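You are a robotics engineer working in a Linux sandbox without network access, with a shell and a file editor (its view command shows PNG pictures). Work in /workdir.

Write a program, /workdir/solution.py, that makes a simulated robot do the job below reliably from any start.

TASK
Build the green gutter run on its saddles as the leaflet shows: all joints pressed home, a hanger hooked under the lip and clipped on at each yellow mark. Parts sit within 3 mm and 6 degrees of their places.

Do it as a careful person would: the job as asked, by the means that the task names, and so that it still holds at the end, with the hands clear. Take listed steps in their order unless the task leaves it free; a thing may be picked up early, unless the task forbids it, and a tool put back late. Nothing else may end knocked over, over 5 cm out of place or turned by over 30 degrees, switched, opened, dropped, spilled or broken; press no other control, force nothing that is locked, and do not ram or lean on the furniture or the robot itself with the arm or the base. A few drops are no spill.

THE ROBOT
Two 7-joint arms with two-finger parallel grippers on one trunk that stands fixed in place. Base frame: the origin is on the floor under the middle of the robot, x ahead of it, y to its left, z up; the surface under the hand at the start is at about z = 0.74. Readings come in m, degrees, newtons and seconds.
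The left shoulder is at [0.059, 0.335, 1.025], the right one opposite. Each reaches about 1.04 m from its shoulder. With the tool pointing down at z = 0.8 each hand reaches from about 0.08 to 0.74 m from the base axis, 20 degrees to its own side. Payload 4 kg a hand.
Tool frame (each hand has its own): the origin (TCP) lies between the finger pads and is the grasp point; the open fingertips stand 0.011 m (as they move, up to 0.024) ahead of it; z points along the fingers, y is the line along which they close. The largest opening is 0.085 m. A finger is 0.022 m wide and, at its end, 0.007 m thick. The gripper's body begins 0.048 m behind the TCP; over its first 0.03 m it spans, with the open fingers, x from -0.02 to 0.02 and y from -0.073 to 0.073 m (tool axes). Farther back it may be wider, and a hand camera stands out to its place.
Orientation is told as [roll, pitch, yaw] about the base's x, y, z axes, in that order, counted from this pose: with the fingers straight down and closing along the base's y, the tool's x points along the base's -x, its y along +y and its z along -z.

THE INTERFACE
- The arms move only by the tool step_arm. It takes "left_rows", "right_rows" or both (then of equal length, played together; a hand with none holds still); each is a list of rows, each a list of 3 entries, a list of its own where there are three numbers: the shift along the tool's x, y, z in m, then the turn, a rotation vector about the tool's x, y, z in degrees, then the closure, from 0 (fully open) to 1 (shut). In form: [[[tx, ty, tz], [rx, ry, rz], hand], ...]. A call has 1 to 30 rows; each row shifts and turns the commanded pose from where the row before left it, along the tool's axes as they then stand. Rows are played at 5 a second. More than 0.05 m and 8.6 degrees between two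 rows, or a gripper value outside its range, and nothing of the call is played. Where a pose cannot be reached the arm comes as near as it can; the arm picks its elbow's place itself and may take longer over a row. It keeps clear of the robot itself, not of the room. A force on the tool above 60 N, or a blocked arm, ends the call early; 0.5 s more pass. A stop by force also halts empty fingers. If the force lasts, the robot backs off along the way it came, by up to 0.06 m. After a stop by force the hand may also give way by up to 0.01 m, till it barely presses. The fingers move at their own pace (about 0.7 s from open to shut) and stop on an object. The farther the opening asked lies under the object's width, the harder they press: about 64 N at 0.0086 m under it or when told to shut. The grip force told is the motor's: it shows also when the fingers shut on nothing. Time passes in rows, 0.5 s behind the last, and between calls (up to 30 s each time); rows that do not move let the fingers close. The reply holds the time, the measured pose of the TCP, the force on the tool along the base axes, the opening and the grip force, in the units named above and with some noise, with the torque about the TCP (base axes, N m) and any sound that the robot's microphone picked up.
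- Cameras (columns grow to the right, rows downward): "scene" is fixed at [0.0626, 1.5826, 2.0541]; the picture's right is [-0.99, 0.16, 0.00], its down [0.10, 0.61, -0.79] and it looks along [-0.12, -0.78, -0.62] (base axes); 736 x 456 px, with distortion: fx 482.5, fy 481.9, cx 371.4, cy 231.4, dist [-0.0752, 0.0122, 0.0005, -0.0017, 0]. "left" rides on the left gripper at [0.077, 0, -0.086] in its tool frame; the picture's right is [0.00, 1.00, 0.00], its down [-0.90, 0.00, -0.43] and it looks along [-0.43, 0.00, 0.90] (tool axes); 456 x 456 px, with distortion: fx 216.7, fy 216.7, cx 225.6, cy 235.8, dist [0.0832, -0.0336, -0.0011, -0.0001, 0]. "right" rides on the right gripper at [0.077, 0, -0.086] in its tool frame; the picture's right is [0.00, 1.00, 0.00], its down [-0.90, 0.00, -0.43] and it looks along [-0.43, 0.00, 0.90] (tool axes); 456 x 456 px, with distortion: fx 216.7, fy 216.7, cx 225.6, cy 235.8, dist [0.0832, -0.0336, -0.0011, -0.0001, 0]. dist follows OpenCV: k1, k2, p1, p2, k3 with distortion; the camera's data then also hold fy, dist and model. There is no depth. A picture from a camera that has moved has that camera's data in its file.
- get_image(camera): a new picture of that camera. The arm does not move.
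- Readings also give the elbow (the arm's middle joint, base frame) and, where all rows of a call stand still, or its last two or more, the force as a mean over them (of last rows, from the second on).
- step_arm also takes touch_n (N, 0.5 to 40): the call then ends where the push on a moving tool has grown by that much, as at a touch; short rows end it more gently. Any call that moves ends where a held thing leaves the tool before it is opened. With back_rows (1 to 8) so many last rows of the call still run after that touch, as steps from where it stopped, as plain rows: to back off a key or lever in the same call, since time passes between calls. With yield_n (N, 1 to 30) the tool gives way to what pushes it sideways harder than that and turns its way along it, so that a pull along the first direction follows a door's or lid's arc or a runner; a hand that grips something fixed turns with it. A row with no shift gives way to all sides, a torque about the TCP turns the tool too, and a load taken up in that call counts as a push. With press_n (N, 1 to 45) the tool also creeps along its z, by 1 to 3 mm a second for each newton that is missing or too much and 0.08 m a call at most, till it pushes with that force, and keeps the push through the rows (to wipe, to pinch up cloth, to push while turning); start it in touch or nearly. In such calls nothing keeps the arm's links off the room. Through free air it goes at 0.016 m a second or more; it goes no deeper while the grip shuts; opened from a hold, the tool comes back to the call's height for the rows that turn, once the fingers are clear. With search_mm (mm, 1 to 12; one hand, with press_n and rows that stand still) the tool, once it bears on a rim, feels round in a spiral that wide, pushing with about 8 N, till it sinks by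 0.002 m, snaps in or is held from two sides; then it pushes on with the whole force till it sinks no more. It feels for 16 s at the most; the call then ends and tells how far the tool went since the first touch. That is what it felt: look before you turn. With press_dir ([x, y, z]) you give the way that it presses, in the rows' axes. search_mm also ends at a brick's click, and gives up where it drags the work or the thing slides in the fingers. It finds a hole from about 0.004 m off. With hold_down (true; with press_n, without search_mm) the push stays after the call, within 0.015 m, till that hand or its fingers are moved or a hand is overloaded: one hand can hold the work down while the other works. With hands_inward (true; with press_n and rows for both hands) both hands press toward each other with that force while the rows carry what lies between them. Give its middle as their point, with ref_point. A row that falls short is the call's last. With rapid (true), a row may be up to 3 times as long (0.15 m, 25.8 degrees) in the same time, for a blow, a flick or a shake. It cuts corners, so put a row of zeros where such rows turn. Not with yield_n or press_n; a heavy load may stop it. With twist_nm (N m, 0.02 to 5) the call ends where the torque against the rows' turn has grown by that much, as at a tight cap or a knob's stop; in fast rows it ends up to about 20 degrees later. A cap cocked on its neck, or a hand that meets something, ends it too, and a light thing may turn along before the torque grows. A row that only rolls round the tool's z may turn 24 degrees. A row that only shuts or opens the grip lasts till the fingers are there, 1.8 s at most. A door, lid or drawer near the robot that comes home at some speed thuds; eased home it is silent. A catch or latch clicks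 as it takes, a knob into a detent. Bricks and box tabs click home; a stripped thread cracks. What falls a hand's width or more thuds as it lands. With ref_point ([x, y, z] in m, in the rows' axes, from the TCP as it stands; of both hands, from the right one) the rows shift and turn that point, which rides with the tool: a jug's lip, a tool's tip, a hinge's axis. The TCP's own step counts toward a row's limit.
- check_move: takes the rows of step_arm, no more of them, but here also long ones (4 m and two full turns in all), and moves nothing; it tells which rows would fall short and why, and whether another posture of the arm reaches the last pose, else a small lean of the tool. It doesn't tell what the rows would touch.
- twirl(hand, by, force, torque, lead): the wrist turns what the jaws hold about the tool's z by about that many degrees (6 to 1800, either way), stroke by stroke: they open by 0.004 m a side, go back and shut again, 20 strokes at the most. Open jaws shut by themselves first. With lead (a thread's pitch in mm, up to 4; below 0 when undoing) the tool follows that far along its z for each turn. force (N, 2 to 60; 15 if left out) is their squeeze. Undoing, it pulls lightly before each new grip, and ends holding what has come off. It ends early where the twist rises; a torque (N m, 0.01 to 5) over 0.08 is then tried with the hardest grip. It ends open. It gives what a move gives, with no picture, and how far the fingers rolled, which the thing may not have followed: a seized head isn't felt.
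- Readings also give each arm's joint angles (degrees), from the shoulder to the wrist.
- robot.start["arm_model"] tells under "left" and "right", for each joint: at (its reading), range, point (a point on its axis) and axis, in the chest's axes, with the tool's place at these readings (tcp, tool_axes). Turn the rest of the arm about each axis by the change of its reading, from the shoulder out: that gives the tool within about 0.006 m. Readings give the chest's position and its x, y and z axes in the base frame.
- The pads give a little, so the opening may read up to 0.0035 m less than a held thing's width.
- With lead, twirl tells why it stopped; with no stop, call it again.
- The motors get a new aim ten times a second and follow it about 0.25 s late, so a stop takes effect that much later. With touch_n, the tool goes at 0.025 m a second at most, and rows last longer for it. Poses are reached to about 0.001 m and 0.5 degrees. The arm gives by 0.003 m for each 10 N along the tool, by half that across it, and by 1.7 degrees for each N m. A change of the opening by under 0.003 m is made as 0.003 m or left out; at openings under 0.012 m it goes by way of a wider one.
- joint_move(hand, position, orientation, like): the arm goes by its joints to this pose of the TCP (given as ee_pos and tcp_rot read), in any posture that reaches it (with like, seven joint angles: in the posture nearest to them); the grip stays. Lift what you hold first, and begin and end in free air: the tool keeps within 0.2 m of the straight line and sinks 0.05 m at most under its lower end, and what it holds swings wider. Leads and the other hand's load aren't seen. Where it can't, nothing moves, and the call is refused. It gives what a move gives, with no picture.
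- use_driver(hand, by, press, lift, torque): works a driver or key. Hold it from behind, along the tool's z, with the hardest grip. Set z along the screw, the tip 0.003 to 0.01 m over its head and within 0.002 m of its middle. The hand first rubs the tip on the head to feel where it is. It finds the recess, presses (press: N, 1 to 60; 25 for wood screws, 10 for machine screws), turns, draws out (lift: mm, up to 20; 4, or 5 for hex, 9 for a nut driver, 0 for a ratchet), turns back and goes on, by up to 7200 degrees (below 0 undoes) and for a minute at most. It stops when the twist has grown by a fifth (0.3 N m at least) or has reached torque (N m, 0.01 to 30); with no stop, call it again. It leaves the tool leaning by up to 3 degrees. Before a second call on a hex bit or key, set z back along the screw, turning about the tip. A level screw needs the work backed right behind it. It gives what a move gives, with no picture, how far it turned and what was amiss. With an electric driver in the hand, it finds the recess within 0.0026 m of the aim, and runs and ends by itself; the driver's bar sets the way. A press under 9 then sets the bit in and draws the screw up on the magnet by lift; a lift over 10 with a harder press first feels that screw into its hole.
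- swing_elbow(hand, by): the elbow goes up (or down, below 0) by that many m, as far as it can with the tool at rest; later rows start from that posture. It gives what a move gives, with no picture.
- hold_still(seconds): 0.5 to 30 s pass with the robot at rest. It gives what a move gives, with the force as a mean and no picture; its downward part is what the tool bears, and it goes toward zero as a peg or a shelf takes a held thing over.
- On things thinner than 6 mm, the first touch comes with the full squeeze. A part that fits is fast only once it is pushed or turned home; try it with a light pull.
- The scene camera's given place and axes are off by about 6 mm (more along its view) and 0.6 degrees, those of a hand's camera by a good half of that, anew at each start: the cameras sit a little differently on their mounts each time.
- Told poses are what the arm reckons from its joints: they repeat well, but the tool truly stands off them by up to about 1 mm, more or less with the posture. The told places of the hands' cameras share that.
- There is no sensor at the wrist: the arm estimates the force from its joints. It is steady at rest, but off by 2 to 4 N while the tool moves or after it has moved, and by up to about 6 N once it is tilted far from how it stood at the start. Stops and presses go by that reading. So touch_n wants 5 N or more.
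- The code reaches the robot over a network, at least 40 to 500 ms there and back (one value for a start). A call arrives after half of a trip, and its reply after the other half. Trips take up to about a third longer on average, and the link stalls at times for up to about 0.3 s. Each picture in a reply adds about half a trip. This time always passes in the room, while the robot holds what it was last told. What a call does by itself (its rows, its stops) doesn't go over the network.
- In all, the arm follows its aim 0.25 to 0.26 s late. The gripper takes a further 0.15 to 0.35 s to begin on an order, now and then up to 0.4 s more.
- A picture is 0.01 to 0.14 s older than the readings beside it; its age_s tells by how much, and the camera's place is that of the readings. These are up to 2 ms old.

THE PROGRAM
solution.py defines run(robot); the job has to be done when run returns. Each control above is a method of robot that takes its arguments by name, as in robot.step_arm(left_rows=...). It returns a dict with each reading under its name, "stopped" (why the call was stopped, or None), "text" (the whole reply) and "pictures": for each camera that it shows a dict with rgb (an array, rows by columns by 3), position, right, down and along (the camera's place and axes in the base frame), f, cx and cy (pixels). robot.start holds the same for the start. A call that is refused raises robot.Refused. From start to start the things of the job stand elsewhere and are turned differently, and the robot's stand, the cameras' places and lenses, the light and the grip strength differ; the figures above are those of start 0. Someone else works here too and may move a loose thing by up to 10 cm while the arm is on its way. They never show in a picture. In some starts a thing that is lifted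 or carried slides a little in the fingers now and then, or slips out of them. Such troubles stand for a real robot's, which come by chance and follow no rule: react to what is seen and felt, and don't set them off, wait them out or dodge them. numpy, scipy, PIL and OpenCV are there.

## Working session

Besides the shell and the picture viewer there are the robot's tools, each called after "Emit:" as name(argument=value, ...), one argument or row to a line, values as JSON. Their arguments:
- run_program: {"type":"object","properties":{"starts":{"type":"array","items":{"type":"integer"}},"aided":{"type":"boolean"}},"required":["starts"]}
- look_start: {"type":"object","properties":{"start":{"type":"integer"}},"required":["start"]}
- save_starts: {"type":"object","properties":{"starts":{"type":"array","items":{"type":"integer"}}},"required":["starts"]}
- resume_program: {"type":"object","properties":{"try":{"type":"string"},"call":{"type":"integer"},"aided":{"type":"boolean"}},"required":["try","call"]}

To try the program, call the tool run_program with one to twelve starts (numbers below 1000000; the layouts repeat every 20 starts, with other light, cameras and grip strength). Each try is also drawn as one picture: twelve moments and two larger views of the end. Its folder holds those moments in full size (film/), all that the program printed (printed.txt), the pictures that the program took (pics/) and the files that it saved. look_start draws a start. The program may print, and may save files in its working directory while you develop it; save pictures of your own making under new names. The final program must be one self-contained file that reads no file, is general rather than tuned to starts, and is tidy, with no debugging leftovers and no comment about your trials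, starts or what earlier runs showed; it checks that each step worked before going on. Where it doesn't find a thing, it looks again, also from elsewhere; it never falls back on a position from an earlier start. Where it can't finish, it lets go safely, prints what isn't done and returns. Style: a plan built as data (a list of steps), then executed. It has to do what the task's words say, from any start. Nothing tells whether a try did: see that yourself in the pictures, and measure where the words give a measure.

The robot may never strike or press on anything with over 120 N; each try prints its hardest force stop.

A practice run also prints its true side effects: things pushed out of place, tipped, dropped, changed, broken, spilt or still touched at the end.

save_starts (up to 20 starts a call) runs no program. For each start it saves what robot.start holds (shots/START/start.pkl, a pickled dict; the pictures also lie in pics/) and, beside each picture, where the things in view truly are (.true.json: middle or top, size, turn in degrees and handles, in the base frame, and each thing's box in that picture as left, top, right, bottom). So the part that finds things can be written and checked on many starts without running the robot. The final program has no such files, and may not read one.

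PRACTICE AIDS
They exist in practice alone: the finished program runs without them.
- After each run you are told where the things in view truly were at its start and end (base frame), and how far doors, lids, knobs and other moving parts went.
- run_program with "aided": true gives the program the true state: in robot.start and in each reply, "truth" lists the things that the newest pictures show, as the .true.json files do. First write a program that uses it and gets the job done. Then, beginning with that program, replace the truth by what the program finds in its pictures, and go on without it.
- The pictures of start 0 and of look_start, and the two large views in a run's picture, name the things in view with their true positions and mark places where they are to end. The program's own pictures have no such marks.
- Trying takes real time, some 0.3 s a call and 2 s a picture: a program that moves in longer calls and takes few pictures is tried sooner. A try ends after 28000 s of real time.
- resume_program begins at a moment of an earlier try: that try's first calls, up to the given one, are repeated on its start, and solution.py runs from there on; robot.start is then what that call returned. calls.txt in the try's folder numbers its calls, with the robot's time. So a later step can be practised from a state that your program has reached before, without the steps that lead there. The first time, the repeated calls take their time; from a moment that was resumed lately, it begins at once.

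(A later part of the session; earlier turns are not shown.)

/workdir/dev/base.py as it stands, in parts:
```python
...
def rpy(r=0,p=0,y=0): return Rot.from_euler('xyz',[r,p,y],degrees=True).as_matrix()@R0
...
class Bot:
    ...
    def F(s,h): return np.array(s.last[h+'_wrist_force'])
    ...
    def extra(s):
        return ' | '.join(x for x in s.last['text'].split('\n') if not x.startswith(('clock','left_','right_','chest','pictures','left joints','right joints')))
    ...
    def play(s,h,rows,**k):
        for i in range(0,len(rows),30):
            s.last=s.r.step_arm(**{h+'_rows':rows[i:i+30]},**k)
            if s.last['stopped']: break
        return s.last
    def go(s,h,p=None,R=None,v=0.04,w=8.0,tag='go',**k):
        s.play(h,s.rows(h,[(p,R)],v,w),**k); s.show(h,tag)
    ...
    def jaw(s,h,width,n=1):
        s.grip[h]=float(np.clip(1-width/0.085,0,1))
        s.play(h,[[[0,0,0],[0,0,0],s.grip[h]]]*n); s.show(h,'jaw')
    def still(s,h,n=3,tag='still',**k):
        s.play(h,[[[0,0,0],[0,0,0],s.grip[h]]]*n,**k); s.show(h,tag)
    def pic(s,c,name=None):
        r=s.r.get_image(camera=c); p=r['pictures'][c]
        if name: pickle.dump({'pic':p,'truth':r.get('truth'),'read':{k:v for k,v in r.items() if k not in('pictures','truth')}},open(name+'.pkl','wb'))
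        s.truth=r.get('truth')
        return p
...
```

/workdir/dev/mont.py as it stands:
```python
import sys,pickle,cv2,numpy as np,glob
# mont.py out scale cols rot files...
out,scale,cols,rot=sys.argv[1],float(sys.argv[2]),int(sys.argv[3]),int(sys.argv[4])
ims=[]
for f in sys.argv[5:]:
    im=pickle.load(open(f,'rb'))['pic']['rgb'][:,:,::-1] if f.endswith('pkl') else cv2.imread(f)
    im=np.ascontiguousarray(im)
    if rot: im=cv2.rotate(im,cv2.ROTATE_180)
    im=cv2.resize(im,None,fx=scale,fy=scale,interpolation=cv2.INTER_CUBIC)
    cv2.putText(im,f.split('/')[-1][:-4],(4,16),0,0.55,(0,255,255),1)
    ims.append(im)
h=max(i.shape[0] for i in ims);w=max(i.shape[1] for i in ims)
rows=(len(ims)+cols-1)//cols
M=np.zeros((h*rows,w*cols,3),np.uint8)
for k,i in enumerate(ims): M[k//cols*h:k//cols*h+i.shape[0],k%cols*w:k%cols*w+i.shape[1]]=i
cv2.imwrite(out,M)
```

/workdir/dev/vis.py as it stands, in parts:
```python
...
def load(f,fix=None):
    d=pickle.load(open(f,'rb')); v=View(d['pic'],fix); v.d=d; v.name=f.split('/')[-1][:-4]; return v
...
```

Emit:
run_program(
  starts=[7],
  aided=true,
)

```text
start 7: the program ran to its end; ended at 38 s after 31 calls; force stops 0; side effects: run long is still touched; run joiner is still touched; picture: runs/005_start7/film.png
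truly, at the start (base frame, m): long green gutter middle [0.52, 0.25, 0.833], turned -90.0 degrees; hidden hanger middle [0.357, 0.24, 0.773], turned -90.0 degrees; hidden hanger middle [0.357, 0.165, 0.773], turned -90.0 degrees; hidden hanger middle [0.357, 0.09, 0.773], turned -90.0 degrees; wire leaf strainer middle [0.346, 0.547, 0.789], turned 92.0 degrees; green slip joiner middle [0.357, -0.006, 0.799], turned 0.0 degrees; short green gutter middle [0.357, -0.18, 0.797], turned 0.0 degrees; green left-hand end cap middle [0.522, 0.518, 0.8], turned -180.0 degrees; green right-hand end cap middle [0.522, -0.215, 0.8], turned 0.0 degrees; drop outlet middle [0.354, 0.314, 0.768], turned 157.0 degrees; clip middle [0.42, 0.09, 0.774], turned to -6.0 degrees (shut -6.0, open 25.0); gutter kit board middle [0.45, 0.15, 0.768], turned -90.0 degrees; orange crew t-shirt middle [0.783, -0.152, 0.784], its own corners (two of the hem, then the upper outer ends) [[0.877, -0.144, 0.743], [0.773, -0.171, 0.742], [0.864, -0.023, 0.752], [0.852, -0.212, 0.741]], the middle of its top edge [0.673, -0.12, 0.744], 12% lying open
truly, at the end (base frame, m): long green gutter middle [0.52, 0.25, 0.833], turned -90.0 degrees; hidden hanger middle [0.357, 0.24, 0.773], turned -90.0 degrees; hidden hanger middle [0.357, 0.165, 0.773], turned -90.0 degrees; hidden hanger middle [0.357, 0.09, 0.773], turned -90.0 degrees; wire leaf strainer middle [0.346, 0.547, 0.789], turned 92.0 degrees; green slip joiner middle [0.389, 0.045, 0.885], turned -1.0 degrees; short green gutter middle [0.357, -0.18, 0.797], turned 0.0 degrees; green left-hand end cap middle [0.522, 0.518, 0.8], turned -180.0 degrees; drop outlet middle [0.354, 0.314, 0.768], turned 157.0 degrees; gutter kit board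 middle [0.45, 0.15, 0.768], turned -90.0 degrees; gutter leaflet middle [0.871, 0.326, 0.873], turned -101.0 degrees; orange crew t-shirt middle [0.783, -0.152, 0.784], its own corners (two of the hem, then the upper outer ends) [[0.877, -0.144, 0.743], [0.773, -0.171, 0.742], [0.864, -0.023, 0.752], [0.852, -0.212, 0.741]], the middle of its top edge [0.673, -0.12, 0.744], 12% lying open
truly, parts that move: clip turns from -6 (shut) to 25 (open) degrees: -6 at the start, -6 to -6 on the way, -6 at the end
 of reach, approached as far as the arm can: row 1 (row 1: joint 6, 7 at its end (1 is at the shoulder); short by 0.008 m and 0.0 degrees)
     long green gutter [0.52, 0.25, 0.833] -90.0 0 [0.788, 0.878] 
     green slip joiner [0.391, 0.006, 0.886] -1.0 90 [0.837, 0.935] 
[19.9] push0 right p[0.4561, -0.0054, 0.8973] r[-0.1, 0.0, 89.5] F[0.8, -2.5, -1.7] T[0.36, 0.11, 0.03] w0.0024 g45.7 stop=None 
[21.0] push1 right p[0.4561, -0.0032, 0.8972] r[-0.1, 0.0, 89.5] F[0.7, -0.9, -1.8] T[0.1, 0.09, 0.01] w0.0024 g45.3 stop=None 
[22.2] push2 right p[0.4567, -0.0, 0.897] r[-0.1, 0.0, 89.5] F[-1.3, -0.5, -2.8] T[-0.03, -0.11, -0.05] w0.0024 g45.5 stop=None 
[24.1] push3 right p[0.4562, 0.0028, 0.8975] r[-0.1, 0.0, 89.5] F[1.0, -1.0, -1.8] T[0.13, 0.14, -0.07] w0.0024 g45.5 stop=None 
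[26.0] push4 right p[0.4565, 0.0064, 0.8969] r[-0.1, 0.0, 89.5] F[-0.9, -1.1, -1.8] T[0.14, -0.26, -0.02] w0.0024 g45.9 stop=None 
[27.2] push5 right p[0.4556, 0.0096, 0.897] r[-0.1, 0.0, 89.5] F[0.9, -2.1, -3.0] T[0.2, -0.01, -0.01] w0.0024 g45.4 stop=None 
[28.3] push6 right p[0.4559, 0.0119, 0.8975] r[-0.1, 0.0, 89.5] F[-0.8, -1.3, -1.4] T[0.12, -0.3, -0.11] w0.0024 g45.4 stop=None 
[29.6] push7 right p[0.4558, 0.0153, 0.8971] r[-0.1, 0.0, 89.5] F[-0.6, -0.7, -1.0] T[0.02, -0.27, -0.11] w0.0024 g45.2 stop=None 
[30.9] push8 right p[0.4555, 0.0183, 0.8973] r[-0.2, 0.0, 89.0] F[-0.8, -1.0, -2.8] T[0.17, -0.24, -0.29] w0.0024 g45.8 stop=None 
[32.2] push9 right p[0.4554, 0.0212, 0.8969] r[-0.2, 0.0, 89.0] F[0.1, -3.0, -3.2] T[0.5, -0.03, -0.18] w0.0024 g45.3 stop=None 
[33.8] push10 right p[0.4541, 0.0206, 0.8971] r[-0.2, 0.0, 89.0] F[1.4, -2.3, -1.5] T[0.4, 0.24, -0.26] w0.0024 g45.5 stop=None right hand out of reach, approached as far as the arm can: row 1 (row 1: joint 6, 7 at its end (1 is at the shoulder); short by 0.004 m and 1.0 degrees)
[34.9] push11 right p[0.4542, 0.0236, 0.8967] r[-0.2, 0.1, 89.0] F[-0.3, -1.7, -0.3] T[0.29, -0.02, -0.25] w0.0024 g45.2 stop=None 
[36.1] push12 right p[0.4542, 0.0271, 0.8973] r[-0.2, 0.0, 89.0] F[-0.5, -1.4, -2.3] T[0.24, -0.09, -0.24] w0.0024 g45.8 stop=None 
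[37.3] push13 right p[0.4545, 0.03, 0.8965] r[-0.1, 0.0, 89.0] F[2.0, -1.6, -1.9] T[0.41, 0.36, -0.23] w0.0024 g45.6 stop=None 
[37.3]  left p[0.5831, 0.2895, 0.8481] r[0.0, 0.0, -90.0] F[2.4, -0.7, 0.8] T[0.28, 0.21, 0.05] w0.0024 g46.6 stop=None 
     long green gutter [0.52, 0.25, 0.833] -90.0 0 [0.788, 0.878] 
     green slip joiner [0.389, 0.045, 0.885] -1.0 90 [0.836, 0.933]
```

```bash
cd /workdir; head -16 runs/005_start7/printed.txt | cut -c1-330; python3 -c "
import pickle
for n in ['a0','a2']:
    d=pickle.load(open(f'runs/005_start7/{n}.pkl','rb'))['read']; print({k:v for k,v in d.items() if 'joint' in k or 'elbow' in k})
for n in ['j_top','j_y90','l_end','rc_in','h_s0']:
    d=pickle.load(open(f'runs/004_start7/{n}.pkl','rb'))['read']; print({k:v for k,v in d.items() if 'joint ang' in k })
for s in range(20):
    d=pickle.load(open(f'shots/{s}/start.pkl','rb')); print(s,d['left_joint angles'],d['right_joint angles'])
"
```

```text
[3.0] go left p[0.5834, 0.2902, 0.9472] r[0.0, 0.0, -90.1] F[1.2, -0.6, -0.1] T[0.22, 0.29, 0.14] w0.0852 g0.0 stop=None 
[4.6] jaw left p[0.5834, 0.2903, 0.947] r[0.0, 0.0, -90.1] F[1.0, -0.5, -0.4] T[0.2, 0.27, 0.14] w0.0296 g0.0 stop=None 
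[6.2] go left p[0.5828, 0.2896, 0.8482] r[-0.1, 0.0, -90.1] F[1.1, 0.6, -0.1] T[0.05, 0.3, 0.09] w0.0296 g0.0 stop=None 
[7.5] jaw left p[0.5832, 0.2895, 0.8481] r[0.0, 0.0, -90.0] F[1.6, 0.1, 0.6] T[0.06, 0.1, 0.12] w0.0024 g46.2 stop=None 
[10.7] go right p[0.4246, -0.0197, 0.9078] r[0.2, -0.2, 90.0] F[-0.3, -0.8, -1.7] T[0.1, 0.03, 0.09] w0.0852 g0.1 stop=None 
[12.1] jaw right p[0.4241, -0.0195, 0.9081] r[-0.1, -0.1, 90.0] F[-0.9, -0.5, -1.1] T[0.17, -0.02, 0.07] w0.03 g0.0 stop=None 
[13.6] go right p[0.4237, -0.0191, 0.8117] r[-0.1, 0.0, 90.0] F[1.4, -1.2, -2.3] T[0.21, 0.21, -0.17] w0.03 g0.1 stop=None 
[15.1] jaw right p[0.4239, -0.0193, 0.8119] r[-0.1, 0.0, 90.0] F[1.5, -1.1, -2.3] T[0.22, 0.17, -0.17] w0.0024 g45.8 stop=None 
     long green gutter [0.52, 0.25, 0.833] -90.0 0 [0.788, 0.878] 
     green slip joiner [0.358, -0.006, 0.8] 0.0 90 [0.752, 0.849] 
[16.7] go right p[0.4236, -0.0178, 0.8982] r[-0.1, 0.0, 90.0] F[0.0, -0.9, -2.9] T[0.12, 0.05, -0.18] w0.0024 g45.2 stop=None 
[17.8] go right p[0.4541, -0.008, 0.8975] r[0.0, 0.0, 90.0] F[-1.0, -1.1, -1.8] T[0.44, -0.1, -0.09] w0.0024 g46.1 stop=None right hand out of reach, approached as far as the arm can: row 2 (row 2: joint 6, 7 at its end (1 is at the shoulder); short by 0.006 m and 0.0 degrees)
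[18.5] go right p[0.4565, -0.0084, 0.8976] r[-0.1, 0.0, 89.5] F[0.3, -0.7, -1.7] T[0.28, 0.03, -0.11] w0.0024 g46.3 stop=None right hand out of reach, approached as far as the arm can: row 1 (row 1: joint 6, 7 at its end (1 is at the shoulder); short by 0.008 m and 0.0 degrees)
     long green gutter [0.52, 0.25, 0.833] -90.0 0 [0.788, 0.878] 
     green slip joiner [0.391, 0.006, 0.886] -1.0 90 [0.837, 0.935] 
[19.9] push0 right p[0.4561, -0.0054, 0.8973] r[-0.1, 0.0, 89.5] F[0.8, -2.5, -1.7] T[0.36, 0.11, 0.03] w0.0024 g45.7 stop=None 
{}
{}
{}
{}
{}
{}
{}
0 [-6.5, 16.8, -43.0, 75.8, 11.4, 91.7, 145.0] [-38.3, 34.8, -82.7, 82.4, 34.6, 92.0, 138.6]
1 [-9.8, 12.0, -38.0, 83.1, 7.3, 87.6, 152.0] [-1.7, 19.2, -39.9, 81.6, 12.3, 83.5, 142.1]
2 [-18.8, 20.5, -61.5, 78.6, 17.9, 91.2, 139.2] [-47.0, 32.3, -87.5, 82.0, 32.5, 95.4, 143.3]
3 [7.6, 18.9, -29.5, 77.4, 9.2, 86.0, 143.6] [-25.5, 18.3, -63.5, 83.9, 16.3, 87.8, 142.6]
4 [-33.9, 23.7, -79.9, 83.6, 23.5, 91.9, 135.8] [-25.6, 22.1, -67.5, 88.4, 20.6, 83.1, 137.2]
5 [-2.7, 6.4, -21.6, 89.5, 2.3, 84.5, 160.8] [38.0, 9.8, 0.6, 74.1, -0.1, 96.0, 142.5]
6 [-20.0, 20.2, -61.7, 80.6, 17.9, 89.5, 139.4] [-41.6, 33.4, -82.1, 85.1, 33.1, 89.7, 140.9]
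7 [11.1, 16.9, 28.6, 81.9, -8.0, 83.3, -162.6] [22.5, 23.7, -17.8, 71.5, 7.1, 85.9, 140.6]
8 [22.7, 22.7, -16.8, 66.8, 6.4, 91.3, 141.9] [121.7, -30.4, 71.5, 92.3, 28.9, 97.2, 131.1]
9 [-14.0, 12.1, -43.5, 77.6, 8.3, 93.5, 151.7] [32.5, 9.5, -5.8, 75.2, 0.9, 95.4, 141.9]
10 [-1.6, 17.9, -39.4, 74.8, 11.2, 91.2, 143.8] [-16.6, 14.8, -50.5, 77.9, 11.3, 92.5, 147.6]
11 [-11.4, 21.7, -54.9, 80.2, 17.8, 87.1, 137.7] [-32.0, 30.6, -71.7, 79.3, 28.9, 90.1, 143.1]
12 [4.1, 21.1, -35.7, 81.5, 12.3, 81.3, 140.2] [-42.8, 17.6, -77.3, 90.0, 17.2, 86.1, 145.0]
13 [-33.8, 19.3, -71.8, 87.7, 18.3, 86.4, 141.7] [-34.3, 29.4, -70.9, 82.2, 27.6, 87.7, 144.9]
14 [11.5, 19.4, -26.2, 71.9, 8.4, 90.5, 143.7] [-9.0, 17.8, -46.0, 81.7, 12.8, 85.8, 143.5]
15 [-38.0, 19.9, -76.5, 88.6, 19.3, 86.7, 141.2] [6.4, 19.8, -31.5, 79.6, 10.3, 83.5, 142.4]
16 [16.9, 22.4, -22.3, 77.5, 8.4, 81.7, 141.1] [-31.8, 28.0, -65.5, 83.8, 25.5, 84.4, 146.5]
17 [-14.7, 19.9, -53.5, 86.7, 16.1, 81.5, 140.4] [-31.4, 17.0, -67.6, 83.3, 15.6, 89.9, 144.7]
18 [-10.9, 11.2, -38.3, 82.0, 7.0, 89.1, 153.0] [32.9, 8.5, -4.4, 77.7, 0.6, 93.8, 142.8]
19 [7.3, 18.1, -29.0, 75.9, 8.6, 88.1, 144.7] [-17.8, 13.5, -49.5, 78.6, 10.2, 92.6, 149.5]
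```

```bash
cd /workdir
cat >> dev/base.py <<'E'
def tr(b,*names):
    for t in b.truth or []:
        if any(n in t['name'] for n in names): print('    ',t['name'],np.round((np.array(t['centre'])-G)*1000),t.get('yaw'),t.get('tilt'),t.get('foot_top_z'),t.get('now',''))
G=np.array([0.52,0.25,0.788])
def P(x,y,z): return G+np.array([x,y,z])/1000
def show(s,h,tag=''):
    l=s.last; print(f"[{l['clock']:.0f}] {tag} {h[0]} p{np.round((np.array(l[h+'_ee_pos'])-G)*1000,1)} r{l[h+'_tcp_rot']} F{l[h+'_wrist_force']} T{l[h+'_torque']} w{l[h+'_gripper_width']*1000:.1f} g{l[h+'_grasp_force']:.0f}", l['stopped'] or '', s.extra())
Bot.show=show
def home(b):
    for h,sg in(('left',1),('right',-1)):
        b.last=b.r.joint_move(hand=h,position=[0.45,sg*0.3,1.08],orientation=[0,0,180],like=[0,15,0,85,0,80,0]); print(b.last[h+'_joint angles'])
E
cat > dev/e3.py <<'E'
def run(robot):
    b=Bot(robot); home(b)
    b.go('left',P(63,40,160),rpy(0,-10,-90)); b.jaw('left',0.03)
    b.go('left',P(63,40,62),v=0.02); b.jaw('left',0)
    jx=-163-65.5; jy=-256-13.5
    b.go('right',P(jx,jy,120),rpy(0,0,90)); b.jaw('right',0.02)
    b.go('right',P(jx,jy,-36+96),v=0.02); b.jaw('right',0)
    b.pic('right','a1'); tr(b,'joiner','long')
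    b.go('right',P(jx,jy,140),v=0.02)
    b.go('right',P(-66,-160-13.5-36,140),v=0.02)
    b.go('right',P(-66,-160-13.5-36,96-4),v=0.01)
    b.pic('right','a2'); b.pic('left','a3'); tr(b,'joiner','long')
    for i in range(15):
        b.play('right',[[[-0.003,0,0],[0,0,0],1]]+[[[0,0,0],[0,0,0],1]]*2); b.show('right',f'push{i}')
        if abs(b.F('right')[1])>45: break
    b.show('left')
    b.pic('right','a4'); b.pic('left','a5'); tr(b,'joiner','long')
E
cat dev/base.py dev/e3.py > solution.py
```

```text
(no output)
```

Emit:
run_program(
  starts=[7],
  aided=true,
)

```text
start 7: the program ran to its end; ended at 55 s after 33 calls; force stops 0; side effects: run long is still touched; run joiner is still touched; picture: runs/006_start7/film.png
truly, at the start (base frame, m): long green gutter middle [0.52, 0.25, 0.833], turned -90.0 degrees; hidden hanger middle [0.357, 0.24, 0.773], turned -90.0 degrees; hidden hanger middle [0.357, 0.165, 0.773], turned -90.0 degrees; hidden hanger middle [0.357, 0.09, 0.773], turned -90.0 degrees; wire leaf strainer middle [0.346, 0.547, 0.789], turned 92.0 degrees; green slip joiner middle [0.357, -0.006, 0.799], turned 0.0 degrees; short green gutter middle [0.357, -0.18, 0.797], turned 0.0 degrees; green left-hand end cap middle [0.522, 0.518, 0.8], turned -180.0 degrees; green right-hand end cap middle [0.522, -0.215, 0.8], turned 0.0 degrees; drop outlet middle [0.354, 0.314, 0.768], turned 157.0 degrees; clip middle [0.42, 0.09, 0.774], turned to -6.0 degrees (shut -6.0, open 25.0); gutter kit board middle [0.45, 0.15, 0.768], turned -90.0 degrees; orange crew t-shirt middle [0.783, -0.152, 0.784], its own corners (two of the hem, then the upper outer ends) [[0.877, -0.144, 0.743], [0.773, -0.171, 0.742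], [0.864, -0.023, 0.752], [0.852, -0.212, 0.741]], the middle of its top edge [0.673, -0.12, 0.744], 12% lying open
truly, at the end (base frame, m): long green gutter middle [0.521, 0.256, 0.833], turned -90.0 degrees; hidden hanger middle [0.357, 0.24, 0.773], turned -90.0 degrees; hidden hanger middle [0.357, 0.165, 0.773], turned -90.0 degrees; hidden hanger middle [0.357, 0.09, 0.773], turned -90.0 degrees; wire leaf strainer middle [0.346, 0.547, 0.789], turned 92.0 degrees; green slip joiner middle [0.52, 0.093, 0.831], turned -1.0 degrees; short green gutter middle [0.357, -0.18, 0.797], turned 0.0 degrees; green left-hand end cap middle [0.522, 0.518, 0.8], turned -180.0 degrees; green right-hand end cap middle [0.522, -0.215, 0.8], turned 0.0 degrees; drop outlet middle [0.354, 0.314, 0.768], turned 157.0 degrees; clip middle [0.42, 0.09, 0.774], turned to -6.0 degrees (shut -6.0, open 25.0); clip middle [0.42, 0.165, 0.774], turned to -6.0 degrees (shut -6.0, open 25.0); gutter kit board middle [0.45, 0.15, 0.768], turned -90.0 degrees; gutter leaflet middle [0.871, 0.326, 0.873], turned -101.0 degrees; orange crew t-shirt middle [0.783, -0.152, 0.784], its own corners (two of the hem, then the upper outer ends) [[0.877, -0.144, 0.743], [0.773, -0.171, 0.742], [0.864, -0.023, 0.752], [0.852, -0.212, 0.741]], the middle of its top edge [0.673, -0.12, 0.744], 12% lying open
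truly, parts that move: clip turns from -6 (shut) to 25 (open) degrees: -6 at the start, -6 to -6 on the way, -6 at the end; clip turns from -6 (shut) to 25 (open) degrees: -6 at the start, -6 to -6 on the way, -6 at the end; clip turns from -6 (shut) to 25 (open) degrees: -6 at the start, -6 to -6 on the way, -6 at the end
  60. ] r[-0.2, -0.2, 89.8] F[-0.4, -0.6, 0.0] T[0.27, 0.0, -0.22] w2.0 g45  
     long green gutter [ 0.  1. 45.] -90.0 0 [0.788, 0.878] 
     green slip joiner [-163. -256.   12.] 0.0 90 [0.752, 0.847] 
[33] go r p[-228.7 -269.7  140.5] r[-0.1, -0.1, 89.7] F[-0.5, 0.0, -2.7] T[-0.01, -0.02, -0.07] w2.0 g44  
[36] go r p[ -66.8 -208.2  139.6] r[0.0, -0.1, 89.8] F[-0.4, -1.6, -1.9] T[0.32, 0.03, -0.07] w2.0 g45  
[37] go r p[ -65.3 -210.    92.4] r[-0.1, -0.1, 89.7] F[-0.2, -2.4, -1.5] T[0.5, 0.13, -0.1] w2.0 g46  
     long green gutter [ 0.  1. 45.] -90.0 0 [0.788, 0.878] 
     green slip joiner [   0. -197.   43.] 0.0 90 [0.783, 0.879] 
[38] push0 r p[ -65.7 -207.5   91.9] r[-0.1, -0.1, 89.8] F[0.0, -0.7, -1.8] T[0.25, 0.16, -0.09] w2.0 g46  
[40] push1 r p[ -65.2 -204.2   92.1] r[-0.1, -0.1, 89.8] F[-0.5, -1.0, -0.9] T[0.3, 0.04, -0.07] w2.0 g45  
[41] push2 r p[ -65.6 -201.1   92.1] r[-0.1, -0.1, 89.8] F[0.4, -2.7, -2.8] T[0.7, 0.09, -0.12] w2.0 g45  
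[42] push3 r p[ -65.6 -198.3   92.1] r[-0.1, -0.1, 89.8] F[-0.5, -0.7, -2.3] T[0.32, -0.03, -0.14] w2.0 g45  
[43] push4 r p[ -65.9 -195.    92.2] r[-0.2, -0.1, 89.7] F[1.3, -2.4, -2.3] T[0.61, 0.01, -0.15] w2.0 g46  
[44] push5 r p[ -65.7 -192.1   91.9] r[-0.1, -0.1, 89.8] F[0.0, -1.9, -2.4] T[0.42, -0.08, -0.15] w2.0 g46  
[46] push6 r p[ -65.3 -189.    91.9] r[-0.1, -0.1, 89.8] F[-0.4, -1.7, -1.0] T[0.49, 0.02, -0.2] w2.0 g45  
[47] push7 r p[ -65.5 -186.2   92.2] r[-0.1, -0.1, 89.8] F[-0.2, 0.3, -2.1] T[0.18, 0.07, -0.15] w2.0 g45  
[48] push8 r p[ -65.1 -183.3   92. ] r[-0.1, -0.1, 89.8] F[0.0, -1.9, -1.3] T[0.38, 0.06, -0.26] w2.0 g45  
[49] push9 r p[ -66.  -180.1   92. ] r[-0.1, -0.1, 89.8] F[-2.2, -1.6, -1.2] T[0.38, -0.27, -0.21] w2.0 g45  
[50] push10 r p[ -65.8 -176.9   92.6] r[-0.1, -0.1, 89.8] F[-0.1, -1.8, -0.5] T[0.3, 0.15, -0.29] w2.0 g45  
[51] push11 r p[ -65.7 -174.1   92.1] r[-0.1, 0.1, 89.7] F[0.3, -4.0, -0.7] T[0.34, 0.14, -0.29] w2.0 g46  
[52] push12 r p[ -65.5 -172.4   91.7] r[-0.1, 0.2, 89.5] F[-1.3, -5.4, -1.9] T[0.18, 0.18, -0.38] w2.0 g45  
[54] push13 r p[ -65.6 -170.3   91.9] r[-0.1, 0.3, 89.4] F[-2.5, -5.8, -0.7] T[-0.04, -0.03, -0.39] w2.0 g45  
[55] push14 r p[ -65.7 -168.7   91.9] r[0.0, 0.5, 89.2] F[-2.0, -9.2, -0.8] T[0.19, 0.11, -0.5] w2.0 g45  
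[55]  l p[64.5 44.5 62.7] r[0.2, -9.9, -90.2] F[2.6, 6.6, -0.2] T[0.04, 0.04, -0.12] w2.4 g47  
     long green gutter [ 1.  6. 45.] -90.0 0 [0.788, 0.878] 
     green slip joiner [   0. -157.   43.] -1.0 89 [0.783, 0.879]
```

```bash
cd /workdir; cat > dev/e4.py <<'E'
def run(robot):
    b=Bot(robot)
    for i in range(10):
        b.play('right',[[[-0.002,0,0],[0,0,0],1]]+[[[0,0,0],[0,0,0],1]]*2); b.show('right',f'push{i}')
        if i%2==1: b.pic('left',f'b{i}'); tr(b,'joiner','long')
        if abs(b.F('right')[1])>45 or 'click' in b.last['text']: break
    b.show('left'); print([k for k in b.last])
    b.pic('right','a4'); b.pic('left','a5'); tr(b,'joiner','long')
E
cat dev/base.py dev/e4.py > solution.py; head -8 runs/006_start7/printed.txt
```

```text
[2.6, 11.2, -2.1, 87.6, 0.4, 81.4, -4.6]
[6.0, 11.0, 2.0, 87.9, -0.1, 81.2, -4.0]
[20] go l p[ 63.6  40.6 160.3] r[0.2, -10.0, -90.1] F[0.0, -0.9, -1.2] T[0.08, 0.11, 0.07] w85.2 g0  
[21] jaw l p[ 63.2  40.3 160.1] r[0.2, -10.0, -90.0] F[0.3, -0.7, -1.3] T[0.06, 0.12, 0.05] w29.6 g0  
[23] go l p[63.4 39.6 62.6] r[0.1, -10.0, -90.1] F[0.4, -0.8, 0.8] T[0.21, 0.15, 0.09] w29.6 g0  
[24] jaw l p[63.3 39.5 62.6] r[0.1, -10.0, -90.0] F[0.5, -0.8, 0.9] T[0.14, 0.16, 0.1] w2.4 g47  
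[27] go r p[-228.7 -268.9  120.5] r[-0.2, 0.1, 89.8] F[-0.5, -1.3, -1.9] T[0.42, 0.1, 0.0] w85.2 g0  
[29] jaw r p[-228.5 -269.2  120.6] r[-0.2, -0.1, 89.8] F[-0.4, -2.1, -1.7] T[0.48, 0.09, -0.07] w20.0 g0  
```

Emit:
resume_program(
  try="006_start7",
  call=31,
  aided=true,
)

```text
start 7: the program ran to its end; ended at 67 s after 17 calls; force stops 0; side effects: run long is still touched; run joiner is still touched; picture: runs/007_start7/film.png
truly, at the start (base frame, m): long green gutter middle [0.52, 0.25, 0.833], turned -90.0 degrees; hidden hanger middle [0.357, 0.24, 0.773], turned -90.0 degrees; hidden hanger middle [0.357, 0.165, 0.773], turned -90.0 degrees; hidden hanger middle [0.357, 0.09, 0.773], turned -90.0 degrees; wire leaf strainer middle [0.346, 0.547, 0.789], turned 92.0 degrees; green slip joiner middle [0.357, -0.006, 0.799], turned 0.0 degrees; short green gutter middle [0.357, -0.18, 0.797], turned 0.0 degrees; green left-hand end cap middle [0.522, 0.518, 0.8], turned -180.0 degrees; green right-hand end cap middle [0.522, -0.215, 0.8], turned 0.0 degrees; drop outlet middle [0.354, 0.314, 0.768], turned 157.0 degrees; clip middle [0.42, 0.09, 0.774], turned to -6.0 degrees (shut -6.0, open 25.0); gutter kit board middle [0.45, 0.15, 0.768], turned -90.0 degrees; orange crew t-shirt middle [0.783, -0.152, 0.784], its own corners (two of the hem, then the upper outer ends) [[0.877, -0.144, 0.743], [0.773, -0.171, 0.742], [0.864, -0.023, 0.752], [0.852, -0.212, 0.741]], the middle of its top edge [0.673, -0.12, 0.744], 12% lying open
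truly, at the end (base frame, m): long green gutter middle [0.522, 0.265, 0.833], turned -91.0 degrees; hidden hanger middle [0.357, 0.24, 0.773], turned -90.0 degrees; hidden hanger middle [0.357, 0.165, 0.773], turned -90.0 degrees; hidden hanger middle [0.357, 0.09, 0.773], turned -90.0 degrees; wire leaf strainer middle [0.346, 0.547, 0.789], turned 92.0 degrees; green slip joiner middle [0.52, 0.103, 0.831], turned -2.0 degrees; short green gutter middle [0.357, -0.18, 0.797], turned 0.0 degrees; green left-hand end cap middle [0.522, 0.518, 0.8], turned -180.0 degrees; green right-hand end cap middle [0.522, -0.215, 0.8], turned 0.0 degrees; drop outlet middle [0.354, 0.314, 0.768], turned 157.0 degrees; clip middle [0.42, 0.09, 0.774], turned to -6.0 degrees (shut -6.0, open 25.0); clip middle [0.42, 0.165, 0.774], turned to -6.0 degrees (shut -6.0, open 25.0); gutter kit board middle [0.45, 0.15, 0.768], turned -90.0 degrees; gutter leaflet middle [0.871, 0.326, 0.873], turned -101.0 degrees; orange crew t-shirt middle [0.783, -0.152, 0.784], its own corners (two of the hem, then the upper outer ends) [[0.877, -0.144, 0.743], [0.773, -0.171, 0.742], [0.864, -0.023, 0.752], [0.852, -0.212, 0.741]], the middle of its top edge [0.673, -0.12, 0.744], 12% lying open
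truly, parts that move: clip turns from -6 (shut) to 25 (open) degrees: -6 at the start, -6 to -6 on the way, -6 at the end; clip turns from -6 (shut) to 25 (open) degrees: -6 at the start, -6 to -6 on the way, -6 at the end; clip turns from -6 (shut) to 25 (open) degrees: -6 at the start, -6 to -6 on the way, -6 at the end
[56] push0 r p[ -65.5 -167.7   91.9] r[0.0, 0.6, 89.1] F[-1.8, -10.0, -0.3] T[0.13, 0.11, -0.55] w2.0 g45  
[57] push1 r p[ -65.9 -166.6   92. ] r[0.0, 0.6, 89.0] F[-1.4, -11.2, 0.6] T[0.09, 0.17, -0.61] w2.0 g45  
     long green gutter [ 2.  8. 45.] -91.0 0 [0.788, 0.878] 
     green slip joiner [   0. -155.   43.] -1.0 89 [0.783, 0.879] 
[58] push2 r p[ -65.6 -165.1   91.6] r[0.0, 0.7, 88.9] F[-2.6, -12.5, -0.6] T[0.03, 0.13, -0.67] w2.0 g45  
[59] push3 r p[ -65.4 -164.1   91.9] r[0.0, 0.8, 88.8] F[-3.5, -13.7, -0.3] T[-0.09, 0.15, -0.68] w2.0 g46  
     long green gutter [ 2. 10. 45.] -91.0 0 [0.788, 0.878] 
     green slip joiner [   0. -153.   43.] -2.0 89 [0.783, 0.879] 
[61] push4 r p[ -65.7 -163.2   91.7] r[0.0, 0.9, 88.8] F[-3.8, -16.7, 0.3] T[0.2, 0.08, -0.7] w2.0 g45  
[62] push5 r p[ -65.5 -162.2   91.6] r[0.0, 1.0, 88.8] F[-5.5, -18.5, 0.9] T[0.15, -0.01, -0.66] w2.0 g45  
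     long green gutter [ 2. 11. 45.] -91.0 0 [0.788, 0.878] 
     green slip joiner [   0. -151.   43.] -2.0 89 [0.783, 0.879] 
[63] push6 r p[ -65.7 -160.8   91.7] r[0.0, 1.0, 88.7] F[-5.1, -19.0, 1.6] T[0.07, 0.01, -0.61] w2.0 g46  
[64] push7 r p[ -66.  -159.9   91.8] r[0.1, 1.1, 88.8] F[-6.6, -21.2, 0.4] T[0.1, -0.03, -0.53] w2.0 g45  
     long green gutter [ 2. 14. 45.] -91.0 0 [0.788, 0.878] 
     green slip joiner [   0. -149.   43.] -2.0 89 [0.782, 0.879] 
[66] push8 r p[ -66.2 -158.4   91.8] r[0.1, 1.2, 88.7] F[-7.0, -21.2, 2.5] T[-0.05, -0.07, -0.51] w2.0 g45  
[67] push9 r p[ -66.2 -157.6   91.7] r[0.1, 1.3, 88.8] F[-7.8, -22.7, 3.2] T[-0.19, -0.02, -0.5] w2.0 g45  
     long green gutter [ 2. 15. 45.] -91.0 0 [0.788, 0.878] 
     green slip joiner [   0. -147.   43.] -2.0 89 [0.782, 0.879] 
[67]  l p[65.  53.8 62.5] r[0.2, -9.3, -90.1] F[4.0, 16.2, 0.3] T[0.34, 0.15, -0.5] w2.4 g47  
['stopped', 'text', 'clock', 'left_ee_pos', 'left_tcp_rot', 'left_wrist_force', 'left_mean force', 'left_torque', 'left_gripper_width', 'left_grasp_force', 'left_joint angles', 'left_elbow', 'right_ee_pos', 'right_tcp_rot', 'right_wrist_force', 'right_mean force', 'right_torque', 'right_gripper_width', 'right_grasp_force', 'right_joint angles', 'right_elbow', "right joints allow a turn about the tool's z of", 'chest position', 'chest axes', 'truth', 'pictures']
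     long green gutter [ 2. 15. 45.] -91.0 0 [0.788, 0.878] 
     green slip joiner [   0. -147.   43.] -2.0 89 [0.782, 0.879]
```

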